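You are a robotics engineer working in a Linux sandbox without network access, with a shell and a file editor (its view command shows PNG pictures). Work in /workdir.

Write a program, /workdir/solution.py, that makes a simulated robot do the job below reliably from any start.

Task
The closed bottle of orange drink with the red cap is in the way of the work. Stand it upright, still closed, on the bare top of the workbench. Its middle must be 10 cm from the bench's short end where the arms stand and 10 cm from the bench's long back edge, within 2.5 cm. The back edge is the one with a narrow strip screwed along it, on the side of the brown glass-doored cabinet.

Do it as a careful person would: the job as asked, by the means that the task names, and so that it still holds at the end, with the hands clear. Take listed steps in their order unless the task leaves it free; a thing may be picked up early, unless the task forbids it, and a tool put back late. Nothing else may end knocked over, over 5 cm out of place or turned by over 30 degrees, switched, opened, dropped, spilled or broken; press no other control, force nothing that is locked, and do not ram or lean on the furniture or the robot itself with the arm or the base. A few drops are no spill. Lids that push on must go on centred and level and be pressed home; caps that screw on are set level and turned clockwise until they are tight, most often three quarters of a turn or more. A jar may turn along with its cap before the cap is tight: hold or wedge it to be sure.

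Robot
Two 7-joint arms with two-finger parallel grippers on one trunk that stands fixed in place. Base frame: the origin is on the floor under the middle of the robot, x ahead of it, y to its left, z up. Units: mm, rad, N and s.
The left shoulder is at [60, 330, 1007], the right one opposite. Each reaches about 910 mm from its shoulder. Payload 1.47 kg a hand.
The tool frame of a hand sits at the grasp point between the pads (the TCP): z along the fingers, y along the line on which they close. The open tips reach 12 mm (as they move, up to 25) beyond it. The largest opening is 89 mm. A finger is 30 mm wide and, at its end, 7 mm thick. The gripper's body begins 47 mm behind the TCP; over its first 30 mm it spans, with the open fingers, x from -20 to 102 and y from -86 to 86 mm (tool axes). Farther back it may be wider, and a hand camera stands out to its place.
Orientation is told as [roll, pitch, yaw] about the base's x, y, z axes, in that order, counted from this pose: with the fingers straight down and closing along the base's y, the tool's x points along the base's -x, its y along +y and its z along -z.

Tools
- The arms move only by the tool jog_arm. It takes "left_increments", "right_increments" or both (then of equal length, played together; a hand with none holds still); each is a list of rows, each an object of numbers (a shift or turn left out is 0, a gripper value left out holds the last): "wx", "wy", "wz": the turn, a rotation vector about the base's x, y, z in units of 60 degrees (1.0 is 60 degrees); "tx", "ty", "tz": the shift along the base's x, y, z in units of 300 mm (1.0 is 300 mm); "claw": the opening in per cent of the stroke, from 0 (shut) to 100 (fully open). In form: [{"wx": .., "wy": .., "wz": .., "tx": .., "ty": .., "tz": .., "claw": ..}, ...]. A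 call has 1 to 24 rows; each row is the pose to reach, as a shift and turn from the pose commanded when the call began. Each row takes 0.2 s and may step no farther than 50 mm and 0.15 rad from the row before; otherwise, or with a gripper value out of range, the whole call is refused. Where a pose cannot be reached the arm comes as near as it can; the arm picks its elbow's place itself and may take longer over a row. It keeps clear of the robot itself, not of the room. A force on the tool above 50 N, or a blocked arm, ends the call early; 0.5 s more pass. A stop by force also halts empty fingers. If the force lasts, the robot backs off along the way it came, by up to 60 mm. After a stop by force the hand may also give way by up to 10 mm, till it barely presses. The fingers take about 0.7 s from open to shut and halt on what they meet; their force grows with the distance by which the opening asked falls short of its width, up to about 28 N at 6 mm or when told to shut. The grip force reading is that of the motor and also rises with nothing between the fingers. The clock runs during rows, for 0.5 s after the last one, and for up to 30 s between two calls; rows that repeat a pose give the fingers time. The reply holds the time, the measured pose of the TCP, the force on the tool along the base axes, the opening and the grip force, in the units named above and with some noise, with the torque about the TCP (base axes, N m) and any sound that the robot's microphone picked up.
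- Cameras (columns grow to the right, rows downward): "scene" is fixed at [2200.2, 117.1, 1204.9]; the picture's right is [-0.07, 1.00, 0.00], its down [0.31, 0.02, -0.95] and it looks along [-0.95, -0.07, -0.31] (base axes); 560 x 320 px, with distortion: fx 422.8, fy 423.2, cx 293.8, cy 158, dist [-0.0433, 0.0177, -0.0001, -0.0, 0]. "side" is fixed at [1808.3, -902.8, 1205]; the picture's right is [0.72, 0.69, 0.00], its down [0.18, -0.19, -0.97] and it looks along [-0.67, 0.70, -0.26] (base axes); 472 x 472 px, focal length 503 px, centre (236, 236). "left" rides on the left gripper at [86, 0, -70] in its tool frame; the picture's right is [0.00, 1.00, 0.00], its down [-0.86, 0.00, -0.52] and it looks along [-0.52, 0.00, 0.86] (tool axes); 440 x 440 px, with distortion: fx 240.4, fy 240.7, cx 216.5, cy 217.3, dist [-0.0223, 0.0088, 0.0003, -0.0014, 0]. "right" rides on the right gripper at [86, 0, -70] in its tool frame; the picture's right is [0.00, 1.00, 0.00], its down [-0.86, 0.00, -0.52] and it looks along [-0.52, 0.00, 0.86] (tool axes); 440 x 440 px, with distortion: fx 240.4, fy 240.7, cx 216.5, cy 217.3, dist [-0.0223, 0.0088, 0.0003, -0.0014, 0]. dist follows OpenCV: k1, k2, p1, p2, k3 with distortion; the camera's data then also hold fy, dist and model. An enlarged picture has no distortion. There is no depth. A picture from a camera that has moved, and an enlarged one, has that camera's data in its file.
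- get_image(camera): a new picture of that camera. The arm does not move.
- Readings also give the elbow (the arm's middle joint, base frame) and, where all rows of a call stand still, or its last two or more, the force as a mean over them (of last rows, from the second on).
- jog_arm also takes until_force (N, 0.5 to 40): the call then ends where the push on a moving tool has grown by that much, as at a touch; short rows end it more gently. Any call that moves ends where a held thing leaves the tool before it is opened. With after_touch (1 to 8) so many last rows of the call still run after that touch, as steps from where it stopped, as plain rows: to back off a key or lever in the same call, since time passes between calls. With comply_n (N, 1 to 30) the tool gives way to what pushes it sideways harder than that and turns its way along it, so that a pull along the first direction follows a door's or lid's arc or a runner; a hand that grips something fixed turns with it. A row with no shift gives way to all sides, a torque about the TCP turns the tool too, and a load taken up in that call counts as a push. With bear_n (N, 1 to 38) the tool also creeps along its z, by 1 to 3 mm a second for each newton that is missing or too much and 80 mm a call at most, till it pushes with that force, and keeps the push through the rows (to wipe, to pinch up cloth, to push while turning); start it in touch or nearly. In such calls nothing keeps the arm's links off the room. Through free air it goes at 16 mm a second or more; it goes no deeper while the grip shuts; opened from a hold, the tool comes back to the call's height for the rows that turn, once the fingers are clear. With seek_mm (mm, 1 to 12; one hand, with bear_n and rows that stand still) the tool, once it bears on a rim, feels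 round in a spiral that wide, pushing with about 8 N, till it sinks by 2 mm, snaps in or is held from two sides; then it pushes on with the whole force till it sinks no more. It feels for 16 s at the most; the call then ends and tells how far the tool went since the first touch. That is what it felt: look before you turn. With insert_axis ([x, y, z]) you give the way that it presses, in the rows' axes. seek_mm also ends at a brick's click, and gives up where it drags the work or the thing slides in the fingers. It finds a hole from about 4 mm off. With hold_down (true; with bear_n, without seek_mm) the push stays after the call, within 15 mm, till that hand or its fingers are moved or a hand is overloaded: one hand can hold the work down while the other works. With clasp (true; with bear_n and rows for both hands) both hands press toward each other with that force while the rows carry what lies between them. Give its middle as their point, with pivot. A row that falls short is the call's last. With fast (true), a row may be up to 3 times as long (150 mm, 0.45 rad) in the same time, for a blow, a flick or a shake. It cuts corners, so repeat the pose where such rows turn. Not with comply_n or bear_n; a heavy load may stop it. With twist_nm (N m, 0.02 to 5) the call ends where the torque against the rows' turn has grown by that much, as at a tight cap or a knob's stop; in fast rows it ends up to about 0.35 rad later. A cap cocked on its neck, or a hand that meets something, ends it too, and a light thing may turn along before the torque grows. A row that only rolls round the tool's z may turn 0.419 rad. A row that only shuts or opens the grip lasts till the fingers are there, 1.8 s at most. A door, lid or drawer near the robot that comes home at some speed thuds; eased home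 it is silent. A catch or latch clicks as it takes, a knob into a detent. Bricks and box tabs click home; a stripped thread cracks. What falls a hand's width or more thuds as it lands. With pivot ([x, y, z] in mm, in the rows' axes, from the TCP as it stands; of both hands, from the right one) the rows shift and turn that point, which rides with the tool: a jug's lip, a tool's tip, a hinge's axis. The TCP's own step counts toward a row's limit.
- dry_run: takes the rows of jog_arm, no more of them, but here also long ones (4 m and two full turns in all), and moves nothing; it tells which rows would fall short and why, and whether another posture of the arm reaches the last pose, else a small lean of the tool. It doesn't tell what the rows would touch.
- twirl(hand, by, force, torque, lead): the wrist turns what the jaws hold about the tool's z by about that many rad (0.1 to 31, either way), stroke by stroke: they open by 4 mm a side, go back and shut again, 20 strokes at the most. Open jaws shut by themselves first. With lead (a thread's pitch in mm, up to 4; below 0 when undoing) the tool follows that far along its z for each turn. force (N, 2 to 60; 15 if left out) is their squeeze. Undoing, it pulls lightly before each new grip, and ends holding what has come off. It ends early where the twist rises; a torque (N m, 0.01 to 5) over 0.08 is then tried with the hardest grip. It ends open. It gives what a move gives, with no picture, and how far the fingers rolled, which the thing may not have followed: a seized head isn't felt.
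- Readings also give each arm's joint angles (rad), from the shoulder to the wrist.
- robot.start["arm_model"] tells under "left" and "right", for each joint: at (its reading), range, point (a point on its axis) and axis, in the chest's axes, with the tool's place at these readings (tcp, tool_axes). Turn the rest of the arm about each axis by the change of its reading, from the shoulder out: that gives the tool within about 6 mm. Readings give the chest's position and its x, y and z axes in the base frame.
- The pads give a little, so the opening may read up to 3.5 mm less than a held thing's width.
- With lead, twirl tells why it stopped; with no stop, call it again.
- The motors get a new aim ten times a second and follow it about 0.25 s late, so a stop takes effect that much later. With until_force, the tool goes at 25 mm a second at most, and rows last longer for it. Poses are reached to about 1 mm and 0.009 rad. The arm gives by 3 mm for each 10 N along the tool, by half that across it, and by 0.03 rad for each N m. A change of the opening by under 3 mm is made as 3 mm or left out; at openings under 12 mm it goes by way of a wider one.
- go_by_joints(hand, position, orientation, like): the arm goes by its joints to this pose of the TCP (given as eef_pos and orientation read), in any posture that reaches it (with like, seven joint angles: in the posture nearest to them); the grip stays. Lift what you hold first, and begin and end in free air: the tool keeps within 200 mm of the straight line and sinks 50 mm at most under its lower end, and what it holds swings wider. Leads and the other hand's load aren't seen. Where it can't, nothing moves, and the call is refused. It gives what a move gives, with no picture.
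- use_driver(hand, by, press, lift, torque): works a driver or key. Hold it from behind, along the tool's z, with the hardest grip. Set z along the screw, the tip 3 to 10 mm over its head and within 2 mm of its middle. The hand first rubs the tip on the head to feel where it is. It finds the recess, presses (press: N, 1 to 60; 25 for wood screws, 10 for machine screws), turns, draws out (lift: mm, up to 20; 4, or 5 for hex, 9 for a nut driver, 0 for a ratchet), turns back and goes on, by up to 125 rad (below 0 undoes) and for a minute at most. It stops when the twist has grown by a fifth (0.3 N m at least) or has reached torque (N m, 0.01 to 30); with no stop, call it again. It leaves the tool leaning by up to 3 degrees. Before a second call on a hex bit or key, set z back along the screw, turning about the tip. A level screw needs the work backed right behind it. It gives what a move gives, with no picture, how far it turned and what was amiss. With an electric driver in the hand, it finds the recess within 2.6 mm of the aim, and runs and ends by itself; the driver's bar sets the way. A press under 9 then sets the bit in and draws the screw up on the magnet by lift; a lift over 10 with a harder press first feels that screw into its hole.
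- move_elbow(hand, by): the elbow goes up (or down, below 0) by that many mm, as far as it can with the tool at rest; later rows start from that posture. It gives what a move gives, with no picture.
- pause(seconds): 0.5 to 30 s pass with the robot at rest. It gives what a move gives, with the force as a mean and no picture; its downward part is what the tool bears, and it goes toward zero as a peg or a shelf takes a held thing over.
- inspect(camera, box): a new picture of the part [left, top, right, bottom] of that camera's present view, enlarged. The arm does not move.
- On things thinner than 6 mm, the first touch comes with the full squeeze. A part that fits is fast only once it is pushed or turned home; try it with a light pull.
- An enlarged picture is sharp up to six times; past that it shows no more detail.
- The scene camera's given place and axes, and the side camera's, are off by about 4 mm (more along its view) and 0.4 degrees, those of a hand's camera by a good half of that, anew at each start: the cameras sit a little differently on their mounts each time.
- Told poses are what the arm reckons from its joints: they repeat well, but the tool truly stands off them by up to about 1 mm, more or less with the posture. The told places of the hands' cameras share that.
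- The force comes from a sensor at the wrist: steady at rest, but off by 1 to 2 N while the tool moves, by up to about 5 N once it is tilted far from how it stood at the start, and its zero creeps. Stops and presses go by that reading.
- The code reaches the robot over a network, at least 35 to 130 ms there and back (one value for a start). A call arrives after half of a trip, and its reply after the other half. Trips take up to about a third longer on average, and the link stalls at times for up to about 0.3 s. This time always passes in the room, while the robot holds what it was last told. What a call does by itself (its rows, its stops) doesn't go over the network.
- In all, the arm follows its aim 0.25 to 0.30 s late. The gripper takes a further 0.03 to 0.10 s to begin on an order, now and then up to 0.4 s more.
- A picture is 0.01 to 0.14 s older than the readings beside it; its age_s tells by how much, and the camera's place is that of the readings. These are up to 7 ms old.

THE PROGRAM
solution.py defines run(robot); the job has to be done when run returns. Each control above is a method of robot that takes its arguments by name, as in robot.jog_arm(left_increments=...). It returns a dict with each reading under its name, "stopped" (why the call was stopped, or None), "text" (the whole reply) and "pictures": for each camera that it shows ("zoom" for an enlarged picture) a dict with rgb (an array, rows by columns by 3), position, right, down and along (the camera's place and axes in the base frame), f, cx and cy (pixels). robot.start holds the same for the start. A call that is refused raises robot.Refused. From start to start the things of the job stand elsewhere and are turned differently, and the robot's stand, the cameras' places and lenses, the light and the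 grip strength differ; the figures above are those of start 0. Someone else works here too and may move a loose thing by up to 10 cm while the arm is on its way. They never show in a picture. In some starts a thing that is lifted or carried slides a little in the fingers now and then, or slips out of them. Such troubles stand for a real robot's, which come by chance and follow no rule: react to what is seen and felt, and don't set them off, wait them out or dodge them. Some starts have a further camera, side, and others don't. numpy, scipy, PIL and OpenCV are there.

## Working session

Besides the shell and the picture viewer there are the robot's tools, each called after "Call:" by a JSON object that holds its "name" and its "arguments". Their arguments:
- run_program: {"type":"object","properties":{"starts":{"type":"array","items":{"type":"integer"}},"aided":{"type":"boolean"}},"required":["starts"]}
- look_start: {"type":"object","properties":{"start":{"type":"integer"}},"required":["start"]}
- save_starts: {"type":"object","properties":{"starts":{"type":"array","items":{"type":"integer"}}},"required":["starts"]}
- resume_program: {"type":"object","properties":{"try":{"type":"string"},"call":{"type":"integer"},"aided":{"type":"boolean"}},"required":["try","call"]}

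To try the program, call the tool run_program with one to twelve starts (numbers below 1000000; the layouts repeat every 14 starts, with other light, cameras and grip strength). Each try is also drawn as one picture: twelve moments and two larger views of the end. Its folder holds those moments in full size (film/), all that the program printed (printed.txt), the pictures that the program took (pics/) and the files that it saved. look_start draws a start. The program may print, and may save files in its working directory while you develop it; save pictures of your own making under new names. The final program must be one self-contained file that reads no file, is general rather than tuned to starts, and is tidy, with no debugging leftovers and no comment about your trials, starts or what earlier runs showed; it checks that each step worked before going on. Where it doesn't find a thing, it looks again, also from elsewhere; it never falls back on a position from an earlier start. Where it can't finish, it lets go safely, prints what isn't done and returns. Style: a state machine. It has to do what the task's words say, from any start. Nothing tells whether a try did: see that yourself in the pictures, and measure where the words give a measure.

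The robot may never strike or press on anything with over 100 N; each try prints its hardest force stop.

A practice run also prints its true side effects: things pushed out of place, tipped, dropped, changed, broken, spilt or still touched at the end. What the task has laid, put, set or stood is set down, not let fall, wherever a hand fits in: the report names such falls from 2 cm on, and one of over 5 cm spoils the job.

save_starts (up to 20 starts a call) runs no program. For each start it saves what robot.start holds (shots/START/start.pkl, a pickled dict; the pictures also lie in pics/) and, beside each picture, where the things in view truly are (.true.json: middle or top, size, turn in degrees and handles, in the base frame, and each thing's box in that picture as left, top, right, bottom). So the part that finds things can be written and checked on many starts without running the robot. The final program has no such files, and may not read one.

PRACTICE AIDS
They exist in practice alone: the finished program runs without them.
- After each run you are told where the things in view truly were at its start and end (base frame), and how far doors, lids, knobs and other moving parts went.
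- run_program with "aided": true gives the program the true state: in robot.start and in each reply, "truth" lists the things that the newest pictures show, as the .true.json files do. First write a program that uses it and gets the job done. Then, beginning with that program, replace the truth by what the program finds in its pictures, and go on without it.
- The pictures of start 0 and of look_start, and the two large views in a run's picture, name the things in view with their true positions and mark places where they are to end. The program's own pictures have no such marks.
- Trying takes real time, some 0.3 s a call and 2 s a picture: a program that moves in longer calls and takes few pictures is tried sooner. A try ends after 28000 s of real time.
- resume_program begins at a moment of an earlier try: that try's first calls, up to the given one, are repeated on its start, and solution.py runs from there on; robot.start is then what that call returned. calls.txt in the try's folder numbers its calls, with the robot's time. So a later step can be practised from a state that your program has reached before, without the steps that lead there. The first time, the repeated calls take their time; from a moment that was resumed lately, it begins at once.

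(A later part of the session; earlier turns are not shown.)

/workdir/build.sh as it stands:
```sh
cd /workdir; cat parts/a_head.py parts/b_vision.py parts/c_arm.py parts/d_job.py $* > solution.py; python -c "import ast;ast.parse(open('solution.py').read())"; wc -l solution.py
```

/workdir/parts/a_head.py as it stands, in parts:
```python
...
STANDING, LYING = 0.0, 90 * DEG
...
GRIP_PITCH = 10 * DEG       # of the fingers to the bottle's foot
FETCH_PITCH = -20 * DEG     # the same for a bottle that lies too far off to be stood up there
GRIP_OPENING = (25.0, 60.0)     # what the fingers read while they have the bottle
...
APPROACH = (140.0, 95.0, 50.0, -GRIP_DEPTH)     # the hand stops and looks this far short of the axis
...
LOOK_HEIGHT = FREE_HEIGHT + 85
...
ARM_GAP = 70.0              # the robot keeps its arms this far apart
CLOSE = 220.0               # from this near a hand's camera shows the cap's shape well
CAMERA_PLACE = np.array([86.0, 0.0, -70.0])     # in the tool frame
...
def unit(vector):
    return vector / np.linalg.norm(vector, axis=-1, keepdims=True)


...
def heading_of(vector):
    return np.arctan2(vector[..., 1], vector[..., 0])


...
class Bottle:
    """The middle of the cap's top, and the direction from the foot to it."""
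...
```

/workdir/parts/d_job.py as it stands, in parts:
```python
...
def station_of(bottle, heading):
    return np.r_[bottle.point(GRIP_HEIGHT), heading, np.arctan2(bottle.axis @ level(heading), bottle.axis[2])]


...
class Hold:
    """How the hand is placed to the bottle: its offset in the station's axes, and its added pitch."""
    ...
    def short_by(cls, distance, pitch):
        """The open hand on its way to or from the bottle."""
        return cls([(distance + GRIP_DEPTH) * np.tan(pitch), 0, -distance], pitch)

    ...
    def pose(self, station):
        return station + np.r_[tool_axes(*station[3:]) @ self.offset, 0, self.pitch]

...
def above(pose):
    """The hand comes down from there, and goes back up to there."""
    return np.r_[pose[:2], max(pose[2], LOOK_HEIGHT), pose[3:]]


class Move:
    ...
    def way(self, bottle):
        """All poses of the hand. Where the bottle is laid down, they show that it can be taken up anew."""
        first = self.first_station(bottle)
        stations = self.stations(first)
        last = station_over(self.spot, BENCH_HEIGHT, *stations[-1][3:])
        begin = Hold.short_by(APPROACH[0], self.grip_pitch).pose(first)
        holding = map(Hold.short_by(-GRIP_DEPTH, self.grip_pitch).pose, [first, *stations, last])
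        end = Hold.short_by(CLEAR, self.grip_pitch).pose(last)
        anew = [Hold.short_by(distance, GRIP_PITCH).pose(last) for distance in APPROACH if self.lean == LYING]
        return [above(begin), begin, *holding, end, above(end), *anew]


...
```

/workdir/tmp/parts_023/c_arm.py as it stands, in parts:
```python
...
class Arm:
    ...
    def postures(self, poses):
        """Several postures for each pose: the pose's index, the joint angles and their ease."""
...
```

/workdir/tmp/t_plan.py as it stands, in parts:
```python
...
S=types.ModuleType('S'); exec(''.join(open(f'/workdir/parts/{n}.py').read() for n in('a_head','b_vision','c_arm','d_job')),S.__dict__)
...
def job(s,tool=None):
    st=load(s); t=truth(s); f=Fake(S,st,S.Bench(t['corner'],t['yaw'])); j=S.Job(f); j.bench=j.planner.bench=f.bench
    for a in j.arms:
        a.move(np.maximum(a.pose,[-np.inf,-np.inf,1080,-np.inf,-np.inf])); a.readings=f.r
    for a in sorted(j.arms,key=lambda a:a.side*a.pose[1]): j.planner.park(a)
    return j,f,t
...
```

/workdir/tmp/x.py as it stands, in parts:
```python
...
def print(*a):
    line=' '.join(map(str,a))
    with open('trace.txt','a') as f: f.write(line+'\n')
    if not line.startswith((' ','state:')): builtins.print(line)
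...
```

```bash
cd /workdir/tmp && cat > t_lie.py <<'E'
from t_plan import *
cases=[(12,(637,5),(700,-60)),(4,(809,40),(893,72)),(9,(832,214),(918,243)),(10,(815,-150),(894,-195)),(11,(825,41),(915,47)),(0,(818,2),(870,76)),(2,(843,-261),(910,-201)),(7,(846,-312),(893,-390))]
for s,c,cap in cases:
    j,f,t=job(s); ax=S.unit(np.r_[np.subtract(cap,c),0.]); b=S.Bottle(np.r_[c,766.]+98*ax,ax); st=S.station_of(b,S.heading_of(ax)); out=[]
    for pitch in (10,-20,-30,-45):
        p=np.radians(pitch); beg=S.Hold.short_by(140,p).pose(st); P=np.array([S.above(beg),beg,S.Hold.short_by(-4,p).pose(st),S.Hold.short_by(-4,p).pose(st+[0,0,22,0,0])])
        e=np.max([a.postures(P)[2].reshape(4,-1).max(1) for a in j.arms],axis=0); out.append(f'{pitch}: '+' '.join('%5.2f'%x for x in e))
    print(s,c,' | '.join(out))
E
python t_lie.py
```

```text
12 (637, 5) 10: -1.00  0.73  1.27  1.26 | -20:  2.12  2.33  2.19  2.19 | -30:  2.06  2.00  1.73  1.77 | -45:  1.53  1.42  1.82  1.73
4 (809, 40) 10: -1.00 -1.00 -1.00 -1.00 | -20: -1.00  0.13 -1.00 -1.00 | -30:  1.25  1.68 -1.00 -0.33 | -45:  1.76  1.99  0.77  0.86
9 (832, 214) 10: -1.00 -1.00 -1.00 -1.00 | -20:  0.44  1.24  0.30  0.34 | -30:  1.65  1.97  1.07  1.11 | -45:  2.20  2.07  1.55  1.60
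10 (815, -150) 10: -1.00 -1.00 -1.00 -1.00 | -20: -1.00  0.88 -0.20 -0.20 | -30:  1.16  1.63  0.81  0.84 | -45:  1.98  2.17  1.27  1.33
11 (825, 41) 10: -1.00 -1.00 -1.00 -1.00 | -20: -1.00  0.42 -1.00 -1.00 | -30:  1.20  1.64 -0.13 -0.20 | -45:  2.12  2.14  0.96  1.03
0 (818, 2) 10: -1.00 -1.00 -1.00 -1.00 | -20: -1.00 -1.00 -1.00 -1.00 | -30:  0.74  1.31 -1.00 -1.00 | -45:  1.99  2.18  0.53  0.63
2 (843, -261) 10: -1.00 -1.00 -1.00 -1.00 | -20: -1.00  0.89 -1.00 -1.00 | -30:  1.28  1.72  0.75  0.79 | -45:  2.12  2.29  1.28  1.33
7 (846, -312) 10: -1.00 -1.00 -1.00 -1.00 | -20: -1.00 -1.00 -1.00 -1.00 | -30: -1.00  0.37 -1.00 -1.00 | -45:  0.51  1.10 -0.20  0.06
```

```bash
cd /workdir && python - <<'E'
def sub(path, old, new):
    s=open(path).read(); assert s.count(old)==1,(path,old,s.count(old)); open(path,'w').write(s.replace(old,new))
a,b,d='parts/a_head.py','parts/b_vision.py','parts/d_job.py'
sub(a,"CLOSE = 220.0","CLOSE = 170.0")
sub(a,"FETCH_PITCH = -20","FETCH_PITCH = -35")
sub(d,'''    """The hand comes down from there, and goes back up to there."""
    return np.r_[pose[:2], max(pose[2], LOOK_HEIGHT), pose[3:]]
''','''    """The hand comes down from there, and goes back up to there; a steep hand keeps nearer, for reach."""
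    rise = max(LOOK_HEIGHT - pose[2], 0)
    inward = 0.6 * rise * np.sin(pose[4]) ** 2 * unit(pose[:2])
    return np.r_[pose[:2] - inward, pose[2] + rise, pose[3:]]
''')
sub(d,'''        """All poses of the hand. Where the bottle is laid down, they show that it can be taken up anew."""
''','''        """All poses of the hand. Where the bottle is laid down, they go on to where it is taken up anew."""
''')
sub(d,'''        anew = [Hold.short_by(distance, GRIP_PITCH).pose(last) for distance in APPROACH if self.lean == LYING]
        return [above(begin), begin, *holding, end, above(end), *anew]
''','''        way = [above(begin), begin, *holding, end, above(end)]
        if self.lean == LYING:
            anew = [Hold.short_by(distance, GRIP_PITCH).pose(last) for distance in APPROACH]
            way += [above(anew[0]), *anew]
        return way
''')
E
mk(){ (cat tmp/trace.py; printf "\nMODE='$1'\n"; cat tmp/inject.py) > tmp/x.py; sh build.sh tmp/x.py; }; mk topple
```

```text
1112 solution.py
```

Call:
{"name": "run_program", "arguments": {"starts": [1,2,3,4,5,6,8,9,10,11,12,14], "aided": true}}

```text
start 1: the program ran to its end; ended at 105 s after 106 calls; force stops 0; side effects: none; picture: runs/028_start1/film.png
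truly, at the start (base frame, mm): drink bottle middle [678.0, -307.0, 832.0], turned 161.0 degrees; near bench end top [877.0, 113.0, 720.0], turned -45.0 degrees; bottle cap middle [678.0, -307.0, 922.0], turned 161.0 degrees
truly, at the end (base frame, mm): drink bottle middle [432.0, 73.0, 814.0], turned -148.0 degrees; near bench end top [877.0, 113.0, 720.0], turned -45.0 degrees; bottle cap middle [432.0, 73.0, 904.0], turned -148.0 degrees
the bottle has slid in the fingers
injected topple at leg 4
trouble: the bottle has left its place in the fingers
the bottle has slid in the fingers
done: the bottle stands 107 mm from the back edge and 106 mm from the near end

start 2: the program ran to its end; ended at 105 s after 101 calls; force stops 0; side effects: none; picture: runs/028_start2/film.png
truly, at the start (base frame, mm): drink bottle middle [787.0, -309.0, 832.0], turned 34.0 degrees; near bench end top [841.0, 78.0, 720.0], turned -45.0 degrees; bottle cap middle [787.0, -309.0, 922.0], turned 34.0 degrees
truly, at the end (base frame, mm): drink bottle middle [388.0, 46.0, 814.0], turned 64.0 degrees; near bench end top [841.0, 78.0, 720.0], turned -45.0 degrees; bottle cap middle [388.0, 46.0, 904.0], turned 64.0 degrees
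injected topple at leg 4
trouble: the bottle has left its place in the fingers
done: the bottle stands 95 mm from the back edge and 100 mm from the near end

start 3: the program ran to its end; ended at 217 s after 174 calls; force stops 0; side effects: none; picture: runs/028_start3/film.png
truly, at the start (base frame, mm): drink bottle middle [728.0, -336.0, 832.0], turned 104.0 degrees; near bench end top [841.0, 78.0, 720.0], turned -45.0 degrees; bottle cap middle [728.0, -336.0, 922.0], turned 104.0 degrees; wooden hand plane middle [752.0, 299.0, 755.0], turned -33.0 degrees
truly, at the end (base frame, mm): drink bottle middle [387.0, 46.0, 814.0], turned -176.0 degrees; near bench end top [841.0, 78.0, 720.0], turned -45.0 degrees; bottle cap middle [387.0, 46.0, 904.0], turned -176.0 degrees
injected topple at leg 2
trouble: the bottle has left its place in the fingers
trouble: the right hand did not get to its place: it fell short
trouble: the right hand did not get to its place: it fell short
the bottle has slid in the fingers
the bottle has slid in the fingers
the bottle has slid in the fingers
the bottle has slid in the fingers
the bottle has slid in the fingers
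done: the bottle stands 93 mm from the back edge and 96 mm from the near end

start 4: the program ran to its end; ended at 283 s after 142 calls; force stops 0; side effects: drink tipped; drink was dropped, not set down; picture: runs/028_start4/film.png
truly, at the start (base frame, mm): drink bottle middle [742.0, 11.0, 832.0], turned -46.0 degrees; near bench end top [912.0, 148.0, 720.0], turned -45.0 degrees; bottle cap middle [742.0, 11.0, 922.0], turned -46.0 degrees
truly, at the end (base frame, mm): drink bottle middle [802.0, 54.0, 766.0], turned -58.0 degrees; near bench end top [912.0, 148.0, 720.0], turned -45.0 degrees; bottle cap middle [879.0, 102.0, 766.0], turned -58.0 degrees; large laminated panel middle [991.0, -51.0, 729.0], turned 15.0 degrees
injected topple at leg 2
trouble: the bottle has left its place in the fingers
trouble: no arm can take the bottle toward its place
trouble: the left hand did not get to its place: it fell short
trouble: the left hand did not get to its place: it fell short
trouble: the left hand did not get to its place: it fell short
trouble: the left hand did not get to its place: it fell short
trouble: the left hand did not get to its place: it fell short
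trouble: the left hand did not get to its place: it fell short
not done: the bottle has not been stood in its place (the left hand did not get to its place: it fell short)

start 5: the program ran to its end; ended at 106 s after 101 calls; force stops 0; side effects: none; picture: runs/028_start5/film.png
truly, at the start (base frame, mm): drink bottle middle [690.0, -234.0, 832.0], turned -124.0 degrees; near bench end top [912.0, 78.0, 720.0], turned -45.0 degrees; bottle cap middle [690.0, -234.0, 922.0], turned -124.0 degrees
truly, at the end (base frame, mm): drink bottle middle [458.0, 39.0, 814.0], turned 28.0 degrees; near bench end top [912.0, 78.0, 720.0], turned -45.0 degrees; bottle cap middle [458.0, 39.0, 904.0], turned 28.0 degrees
injected topple at leg 3
trouble: the bottle has left its place in the fingers
done: the bottle stands 101 mm from the back edge and 100 mm from the near end

start 6: the program ran to its end; ended at 154 s after 136 calls; force stops 0; side effects: none; picture: runs/028_start6/film.png
truly, at the start (base frame, mm): drink bottle middle [696.0, 469.0, 832.0], turned 33.0 degrees; near bench end top [590.0, 700.0, 720.0], turned 0.0 degrees; bottle cap middle [696.0, 469.0, 922.0], turned 33.0 degrees; wooden hand plane middle [371.0, 793.0, 755.0], turned 12.0 degrees
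truly, at the end (base frame, mm): drink bottle middle [298.0, 351.0, 814.0], turned 140.0 degrees; near bench end top [590.0, 700.0, 720.0], turned 0.0 degrees; bottle cap middle [298.0, 351.0, 905.0], turned 140.0 degrees
injected topple at leg 4
trouble: the bottle has left its place in the fingers
trouble: no arm can take the bottle toward its place
the bottle has slid in the fingers
trouble: the bottle is slipping out of the fingers
done: the bottle stands 103 mm from the back edge and 104 mm from the near end

start 8: the program ran to its end; ended at 26 s after 20 calls; force stops 0; side effects: none; picture: runs/028_start8/film.png
truly, at the start (base frame, mm): drink bottle middle [676.0, -257.0, 832.0], turned 78.0 degrees; near bench end top [841.0, 78.0, 720.0], turned -45.0 degrees; bottle cap middle [676.0, -257.0, 922.0], turned 78.0 degrees
truly, at the end (base frame, mm): drink bottle middle [676.0, -257.0, 832.0], turned 78.0 degrees; near bench end top [841.0, 78.0, 720.0], turned -45.0 degrees; bottle cap middle [676.0, -257.0, 922.0], turned 78.0 degrees
trouble: the right arm has no free way home
trouble: the right arm has no free way home
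trouble: the right arm has no free way home
not done: the bottle has not been stood in its place (the bench's corner was not found)

start 9: the program ran to its end; ended at 160 s after 81 calls; force stops 0; side effects: drink tipped; drink was dropped, not set down; picture: runs/028_start9/film.png
truly, at the start (base frame, mm): drink bottle middle [822.0, 70.0, 832.0], turned -93.0 degrees; near bench end top [877.0, 113.0, 720.0], turned -45.0 degrees; wooden hand plane middle [788.0, 334.0, 755.0], turned -33.0 degrees; bottle cap middle [822.0, 70.0, 922.0], turned -93.0 degrees
truly, at the end (base frame, mm): drink bottle middle [883.0, 112.0, 766.0], turned -60.0 degrees; bottle cap middle [961.0, 157.0, 766.0], turned -60.0 degrees; large laminated panel middle [955.0, -86.0, 729.0], turned 15.0 degrees; wooden hand plane middle [788.0, 334.0, 755.0], turned -33.0 degrees
injected topple at leg 2
trouble: the bottle has left its place in the fingers
trouble: no arm can take the bottle toward its place
trouble: no arm can take the bottle toward its place
trouble: no arm can take the bottle toward its place
trouble: no arm can take the bottle toward its place
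trouble: no arm can take the bottle toward its place
trouble: no arm can take the bottle toward its place
trouble: no arm can take the bottle toward its place
not done: the bottle has not been stood in its place (no arm can take the bottle toward its place)

start 10: the program ran to its end; ended at 68 s after 81 calls; force stops 0; side effects: drink tipped; drink was dropped, not set down; picture: runs/028_start10/film.png
truly, at the start (base frame, mm): drink bottle middle [803.0, -215.0, 832.0], turned 53.0 degrees; near bench end top [877.0, 113.0, 720.0], turned -45.0 degrees; bottle cap middle [803.0, -215.0, 922.0], turned 53.0 degrees
truly, at the end (base frame, mm): drink bottle middle [934.0, -133.0, 766.0], turned 57.0 degrees; near bench end top [877.0, 113.0, 720.0], turned -45.0 degrees; large laminated panel middle [955.0, -86.0, 729.0], turned 15.0 degrees
injected topple at leg 2
trouble: the bottle has left its place in the fingers
trouble: no arm can take the bottle toward its place
trouble: no arm can take the bottle toward its place
trouble: no arm can take the bottle toward its place
trouble: no arm can take the bottle toward its place
trouble: no arm can take the bottle toward its place
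trouble: no arm can take the bottle toward its place
trouble: no arm can take the bottle toward its place
not done: the bottle has not been stood in its place (no arm can take the bottle toward its place)

start 11: the program ran to its end; ended at 303 s after 157 calls; force stops 3, the hardest at 50 N; side effects: drink tipped; drink was dropped, not set down; picture: runs/028_start11/film.png
truly, at the start (base frame, mm): drink bottle middle [699.0, -154.0, 832.0], turned 128.0 degrees; near bench end top [891.0, -28.0, 720.0], turned -135.0 degrees
truly, at the end (base frame, mm): drink bottle middle [826.0, 40.0, 766.0], turned 92.0 degrees; near bench end top [891.0, -28.0, 720.0], turned -135.0 degrees; large laminated panel middle [692.0, -107.0, 729.0], turned -75.0 degrees; bottle cap middle [916.0, 44.0, 766.0], turned 92.0 degrees; flat file middle [564.0, -236.0, 745.0], turned -69.0 degrees
injected topple at leg 4
trouble: the bottle has left its place in the fingers
trouble: the left hand did not get to its place: stopped in row 3 (left hand): the force on the tool passed its limit at 50 N (the readings are from after the stop); the commanded pose is now the measured one
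trouble: the left hand did not get to its place: it fell short
trouble: no arm can take the bottle toward its place
trouble: the left hand did not get to its place: stopped in row 3 (left hand): the force on the tool passed its limit at 50 N (the readings are from after the stop); the commanded pose is now the measured one
trouble: no arm can take the bottle toward its place
trouble: no arm can take the bottle toward its place
trouble: the left hand did not get to its place: stopped in row 4 (left hand): the force on the tool passed its limit at 50 N (the readings are from after the stop); the commanded pose is now the measured one
not done: the bottle has not been stood in its place (the left hand did not get to its place: stopped in row 4 (left hand): the force on the tool passed its limit at 50 N (the readings are from after the stop); the commanded pose is now the measured one)

start 12: the program ran to its end; ended at 219 s after 166 calls; force stops 0; side effects: drink tipped; drink was dropped, not set down; picture: runs/028_start12/film.png
truly, at the start (base frame, mm): drink bottle middle [753.0, -90.0, 832.0], turned 22.0 degrees; near bench end top [947.0, 114.0, 720.0], turned -45.0 degrees; bottle cap middle [753.0, -90.0, 922.0], turned 22.0 degrees
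truly, at the end (base frame, mm): drink bottle middle [828.0, -134.0, 766.0], turned 61.0 degrees; near bench end top [947.0, 114.0, 720.0], turned -45.0 degrees; bottle cap middle [906.0, -179.0, 766.0], turned 61.0 degrees; large laminated panel middle [1026.0, -86.0, 729.0], turned 15.0 degrees
injected topple at leg 2
trouble: the bottle has left its place in the fingers
trouble: the right hand did not get to its place: it fell short
trouble: the bottle is not between the fingers
trouble: the bottle is not between the fingers
trouble: the bottle is not between the fingers
trouble: the bottle is not between the fingers
trouble: the bottle is not between the fingers
trouble: the bottle is not between the fingers
not done: the bottle has not been stood in its place (the bottle is not between the fingers)

start 14: the program ran to its end; ended at 124 s after 122 calls; force stops 0; side effects: none; picture: runs/028_start14/film.png
truly, at the start (base frame, mm): drink bottle middle [875.0, -82.0, 832.0], turned -66.0 degrees; near bench end top [841.0, 78.0, 720.0], turned -45.0 degrees
truly, at the end (base frame, mm): drink bottle middle [393.0, 38.0, 814.0], turned 32.0 degrees; near bench end top [841.0, 78.0, 720.0], turned -45.0 degrees; bottle cap middle [393.0, 38.0, 904.0], turned 32.0 degrees
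the bottle has slid in the fingers
the bottle has slid in the fingers
the bottle has slid in the fingers
the hold has become poor: the bottle is set down here
trouble: the right hand did not get to its place: it fell short
the bottle has slid in the fingers
done: the bottle stands 99 mm from the back edge and 100 mm from the near end
```

```bash
cd /workdir && ls && cat build.sh && wc -l parts/* && cat parts/c_arm*
```

```text
build.sh
parts
pics
runs
shots
solution.py
start0
tmp
cd /workdir; cat parts/a_head.py parts/b_vision.py parts/c_arm.py parts/d_job.py $* > solution.py; python -c "import ast;ast.parse(open('solution.py').read())"; wc -l solution.py
  138 parts/a_head.py
  220 parts/b_vision.py
  273 parts/c_arm.py
  419 parts/d_job.py
 1050 total


# ---------------------------------------------------------------------------------------- the arms

class Arm:
    """One arm: its readings, a model of its joints and links, and its moves."""

    FINGERS_DOWN = np.diag([-1.0, 1.0, -1.0])       # the tool axes at orientation [0, 0, 0]
    # Balls that cover the hand (tool frame) and, with the links', the whole arm.
    HAND_BALLS = np.array([[0, 0, -120], [0, 52, -50], [0, -52, -50], [0, 48, 0], [0, -48, 0],
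                           [95, 0, -80], [-42, 0, -90]], float)
    RADII = np.array([80, 80, 65, 65, 60, 55, 55, 38, 38, 20, 20, 32, 24], float)
    LINKS = 6

    def __init__(self, robot, name):
        self.robot, self.name, self.readings = robot, name, dict(robot.start)
        self.side = 1 if name == "left" else -1
        model = robot.start["arm_model"][name]
        chest, chest_axes = np.array(robot.start["chest position"]), np.array(robot.start["chest axes"])
        self.model_joints = np.array(model["at"])
        self.lowest, self.highest = np.array(model["range"]).T
        self.model_points = np.array(model["point"]) @ chest_axes + chest
        self.model_axes = np.array(model["axis"]) @ chest_axes
        self.model_tcp = np.array(model["tcp"]) @ chest_axes + chest
        self.model_tool = (np.array(model["tool_axes"]) @ chest_axes).T
        self.shoulder = self.model_points[0]

    # Readings

    def reading(self, name):
        return np.array(self.readings[f"{self.name}_{name}"], float)

    @property
    def joints(self):
        return self.reading("joint angles")

    @property
    def axes(self):
        return Rotation.from_euler("xyz", self.reading("orientation")).as_matrix() @ self.FINGERS_DOWN

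    @property
    def pose(self):
        x, y, z = self.axes.T
        return np.r_[self.reading("eef_pos"), np.arctan2(y[0], -y[1]), np.arctan2(-z[2], x[2])]

    @property
    def has_bottle(self):
        return GRIP_OPENING[0] < self.reading("opening") < GRIP_OPENING[1]

    def look(self):
        self.call("get_image", camera=self.name)
        return View(self.readings["pictures"][self.name], on_hand=True)

    def weigh(self):
        """The upward force on the tool, at rest."""
        self.call("pause", seconds=0.5)
        return self.reading("mean force")[2]

    # The model; its methods work on many postures (rows of joint angles) at once

    def chain(self, joints):
        """The joints' points and axes, the TCP and the tool axes."""
        turn, shift = np.tile(np.eye(3), (len(joints), 1, 1)), np.zeros((len(joints), 3))
        points, axes = [], []
        for point, axis, angle in zip(self.model_points, self.model_axes, (joints - self.model_joints).T):
            points.append(turn @ point + shift)
            axes.append(turn @ axis)
            turn = turn @ Rotation.from_rotvec(np.outer(angle, axis)).as_matrix()
            shift = points[-1] - turn @ point
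        return np.stack(points, 1), np.stack(axes, 1), turn @ self.model_tcp + shift, turn @ self.model_tool

    def solve(self, poses, joints, rounds):
        """Reach the poses by the least joint motion, as the arm does. Gives the postures and their
        ease: 1 or more is comfortable, 0 or less is out of reach, stretched or at a joint's limit."""
        wanted = tool_axes(poses[:, 3], poses[:, 4])
        for _ in range(rounds):
            points, axes, tcp, tool = self.chain(joints)
            miss = np.c_[(poses[:, :3] - tcp) / 300, Rotation.from_matrix(wanted @ tool.mT).as_rotvec()]
            jacobian = np.concatenate([np.cross(axes, tcp[:, None] - points) / 300, axes], axis=2).mT
            square = jacobian @ jacobian.mT
            change = (jacobian.mT @ np.linalg.solve(square + 1e-3 * np.eye(6), miss[..., None]))[..., 0]
            change /= np.maximum(1, np.abs(change).max(axis=1, keepdims=True) / 0.4)
            joints = np.clip(joints + change, self.lowest, self.highest)
        to_limit = np.minimum(joints - self.lowest, self.highest - joints).min(axis=1)
        mobility = np.sqrt(np.abs(np.linalg.eigvalsh(square)[:, 0]))
        ease = np.minimum.reduce([(to_limit - 0.08) / 0.35, (joints[:, 3] - 0.5) / 0.5, (mobility - 0.03) / 0.15])
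        return joints, np.where(np.abs(miss).max(axis=1) < 0.01, ease, -1.0)

    def postures(self, poses):
        """Several postures for each pose: the pose's index, the joint angles and their ease."""
        seeds = np.array([[-0.6 * swing, 0.2, swing, 1.9, wrist, 0.6, -wrist]
                          for swing, wrist in product((-0.8, 0.0, 0.8), (-2.0, 0.0, 2.0))])
        index = np.repeat(np.arange(len(poses)), len(seeds))
        joints = np.tile(seeds, (len(poses), 1))
        joints[:, 0] += heading_of(poses[index, :3] - self.shoulder) * self.model_axes[0, 2]
        return (index, *self.solve(poses[index], joints, 30))

    def balls(self, joints):
        points, _, tcp, tool = self.chain(joints)
        elbow, wrist = points[:, 3], points[:, 4]
        links = [(self.shoulder + elbow) / 2, elbow, (2 * elbow + wrist) / 3, (elbow + 2 * wrist) / 3,
                 wrist, points[:, 6]]
        return np.concatenate([np.stack(links, 1), tcp[:, None] + self.HAND_BALLS @ tool.mT], axis=1)

    # Moves

    def call(self, control, **arguments):
        try:
            reply = getattr(self.robot, control)(**arguments)
        except self.robot.Refused as refusal:
            raise Trouble(f"{control} was refused: {refusal}") from refusal
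        self.readings.update(reply)
        return reply.get("stopped")

    def rows(self, poses):
        """The argument of jog_arm or dry_run that leads from here through these poses."""
        turns = Rotation.from_matrix(tool_axes(poses[:, 3], poses[:, 4]) @ self.axes.T).as_rotvec()
        values = np.c_[(poses[:, :3] - self.pose[:3]) / 300, turns / (60 * DEG)]
        rows = [dict(zip(("tx", "ty", "tz", "wx", "wy", "wz"), row)) for row in values.tolist()]
        return {f"{self.name}_increments": rows}

    def can_follow(self, poses):
        self.call("dry_run", **self.rows(poses[:24]))
        return "fall short" not in self.readings["text"]

    def jog(self, pose, step, **options):
        """Go straight toward a pose in rows of `step` mm. Gives the reason for a stop, or None."""
        while True:
            change = pose - self.pose
            change[3] = wrap(change[3])
            count = int(max(np.linalg.norm(change[:3]) / step, np.abs(change[3:]).sum() / 0.1)) + 1
            way = np.linspace(self.pose, self.pose + change, count + 1)[1:25]
            stopped = self.call("jog_arm", **self.rows(way), **options)
            if stopped or count <= 24:
                return stopped
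            if not self.is_at(way[-1], 10, 5 * DEG):
                return "it fell short"

    def is_at(self, pose, distance=2.0, angle=DEG):
        miss = pose - self.pose
        return np.linalg.norm(miss[:3]) < distance and np.abs(wrap(miss[3:])).max() < angle

    def check_arrival(self, pose, stopped):
        if stopped or not self.is_at(pose, 6, 3 * DEG):
            raise Trouble(f"the {self.name} hand did not get to its place: {stopped or 'it fell short'}")

    def move(self, pose, step=30.0):
        """Go straight to a pose and check that the hand got there."""
        if not self.is_at(pose):
            self.check_arrival(pose, self.jog(pose, step))

    def swing(self, joints):
        """Go to a posture by the joints, in short legs so that the arm keeps to the way checked."""
        legs = int(np.abs(joints - self.joints).max() / 1.3) + 1
        way = np.linspace(self.joints, joints, legs + 1)[1:]
        for via, tcp, tool in zip(way, *self.chain(way)[2:]):
            orientation = Rotation.from_matrix(tool @ self.FINGERS_DOWN).as_euler("xyz")
            stopped = self.call("go_by_joints", hand=self.name, position=tcp.tolist(),
                                orientation=orientation.tolist(), like=via.tolist())
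            if stopped or np.abs(self.joints - via).max() > 0.4:
                raise Trouble(f"the {self.name} arm did not get to its posture: {stopped or 'it chose another'}")

    def set_claw(self, per_cent):
        self.call("jog_arm", **{f"{self.name}_increments": [{"claw": per_cent}]})


class Planner:
    """Chooses postures and ways that keep the arms in reach and clear of the room and each other."""

    def __init__(self, arms):
        self.arms, self.bench = arms, None

    def other(self, arm):
        return next(each for each in self.arms if each is not arm)

    def clearance(self, arm, joints, floor, hand_floor):
        """The least gap of each posture to the robot itself, the cabinet and two heights:
        `floor` for the links and `hand_floor` for the hand."""
        balls = arm.balls(joints)
        other = self.other(arm)
        to_other = np.linalg.norm(balls[:, :, None] - other.balls(other.joints[None]), axis=-1) - Arm.RADII
        to_mast = np.linalg.norm(balls[..., :2] - (-90, 0), axis=-1) - 30
        gaps = [to_other.min(axis=-1) - ARM_GAP, to_mast,
                balls[..., 2] - np.where(np.arange(len(Arm.RADII)) < Arm.LINKS, floor, hand_floor)]
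        for each in self.arms:
            offset = balls - each.shoulder
            offset[..., 2] = np.maximum(offset[..., 2], 0)
            to_column = np.linalg.norm(offset, axis=-1) - 65
            if each is arm:
                to_column[:, :3] = np.inf
            gaps.append(to_column if each is arm else to_column - ARM_GAP)
        if self.bench is not None:
            outside = (self.bench.coordinates(balls) - CABINET_CORNER) * (1, -1)
            gaps.append(np.linalg.norm(np.maximum(outside, 0), axis=-1))
        return (np.minimum.reduce(gaps) - Arm.RADII).min(axis=1)

    def way_is_free(self, arm, start, end):
        """Whether the arm can swing between two postures above everything on the bench."""
        gaps = self.clearance(arm, np.linspace(start, end, 30), FREE_HEIGHT, FREE_HEIGHT)
        return gaps.min() >= min(10, gaps[0] - 3, gaps[-1] - 3)

    def home(self, arm):
        """A pose in front of the arm's own shoulder, out of the other arm's way."""
        return np.array([350, 330 * arm.side, 1130, 0, 75 * DEG])

    def route(self, arm, joints):
        """The postures to pass on the way to this one, or None."""
        ends = arm.chain(np.array([arm.joints, joints]))[2]
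        stops = np.array([self.home(arm)] + [np.r_[end[:2], 1130, heading_of(end - arm.shoulder), pitch]
                                             for end, pitch in product(ends, (30 * DEG, 70 * DEG))])
        _, vias, ease = arm.postures(stops)
        vias = vias[(ease > 0) & (self.clearance(arm, vias, FREE_HEIGHT, FREE_HEIGHT) > 10)]
        detours = np.abs(vias - arm.joints).sum(axis=1) + np.abs(vias - joints).sum(axis=1)
        for route in [[joints]] + [[via, joints] for via in vias[np.argsort(detours)]]:
            if all(self.way_is_free(arm, *leg) for leg in zip([arm.joints] + route, route)):
                return route
        return None

    def travel(self, arm, ways, merits=0.0):
        """Swing the arm to the beginning of the best of these ways (each a row of poses), in a posture
        from which it can follow that way to its end. Gives the way's index, or None if none will do."""
        ways = np.asarray(ways)
        index, first, ease = arm.postures(ways[:, 0])
        ease = np.minimum(ease, self.clearance(arm, first, FREE_HEIGHT, FREE_HEIGHT) / 40)
        effort = 0.05 * np.abs(first - arm.joints).sum(axis=1)
        joints = first
        for poses in ways[index, 1:].swapaxes(0, 1):
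            before, (joints, ease_here) = joints, arm.solve(poses, joints, 5)
            gaps = self.clearance(arm, joints, BENCH_HEIGHT + TOOL_HEIGHT, 0)
            ease = np.minimum.reduce([ease, ease_here, gaps / 40])
            effort += 0.03 * np.abs(joints - before).sum(axis=1)
        worth = np.minimum(ease, 1) - effort + np.broadcast_to(merits, len(ways))[index]
        left = [k for k in np.argsort(-worth) if ease[k] > 0.1]
        for _ in range(12):
            if not left:
                break
            best = left.pop(0)
            way, route = ways[index[best]], self.route(arm, first[best])
            if route is None:
                continue
            for posture in route:
                arm.swing(posture)
            if len(way) == 1 or arm.can_follow(way[1:]):
                return index[best]
            differs = np.abs(ways - way)[:, [0, -1], :3].max(axis=2).min(axis=1) > 1    # at both ends
            left = [k for k in left if differs[index[k]]]
        return None

    def park(self, arm):
        """Bring the arm out of the other's way, unless it is there."""
        home = self.home(arm)
        if np.linalg.norm(arm.pose[:3] - home[:3]) > 20 and self.travel(arm, [[home]]) is None:
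            raise Trouble(f"the {arm.name} arm has no free way home")

    def look_at(self, points, places):
        """A picture of as many of these points as can be, from one of these places, or None."""
        middle = points.mean(axis=0)
        for arm in sorted(self.arms, key=lambda arm: np.linalg.norm(middle - arm.shoulder)):
            poses, merits = [], []
            for place, turn, pitch in product(places, range(-90, 91, 30), range(25, 106, 20)):
                angles = heading_of(place - arm.shoulder) + turn * DEG, pitch * DEG
                axes = tool_axes(*angles)
                x, y, z = ((points - place) @ axes @ CAMERA_AXES.T).T
                x, y = (x, y) / np.maximum(z, 1)
                seen = (np.abs(x) < 0.85) & (y > -0.85) & clear_of_fingers(x, y)
                if np.linalg.norm(place - arm.shoulder) < REACH and seen.mean() > 0.5:
                    poses.append([np.r_[place - axes @ CAMERA_PLACE, angles]])
                    merits.append(3 * seen.mean() - np.linalg.norm(place - middle) / 400)
            if poses:
                self.park(self.other(arm))
                if self.travel(arm, poses, merits) is not None:
                    return arm.look()
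        return None
```

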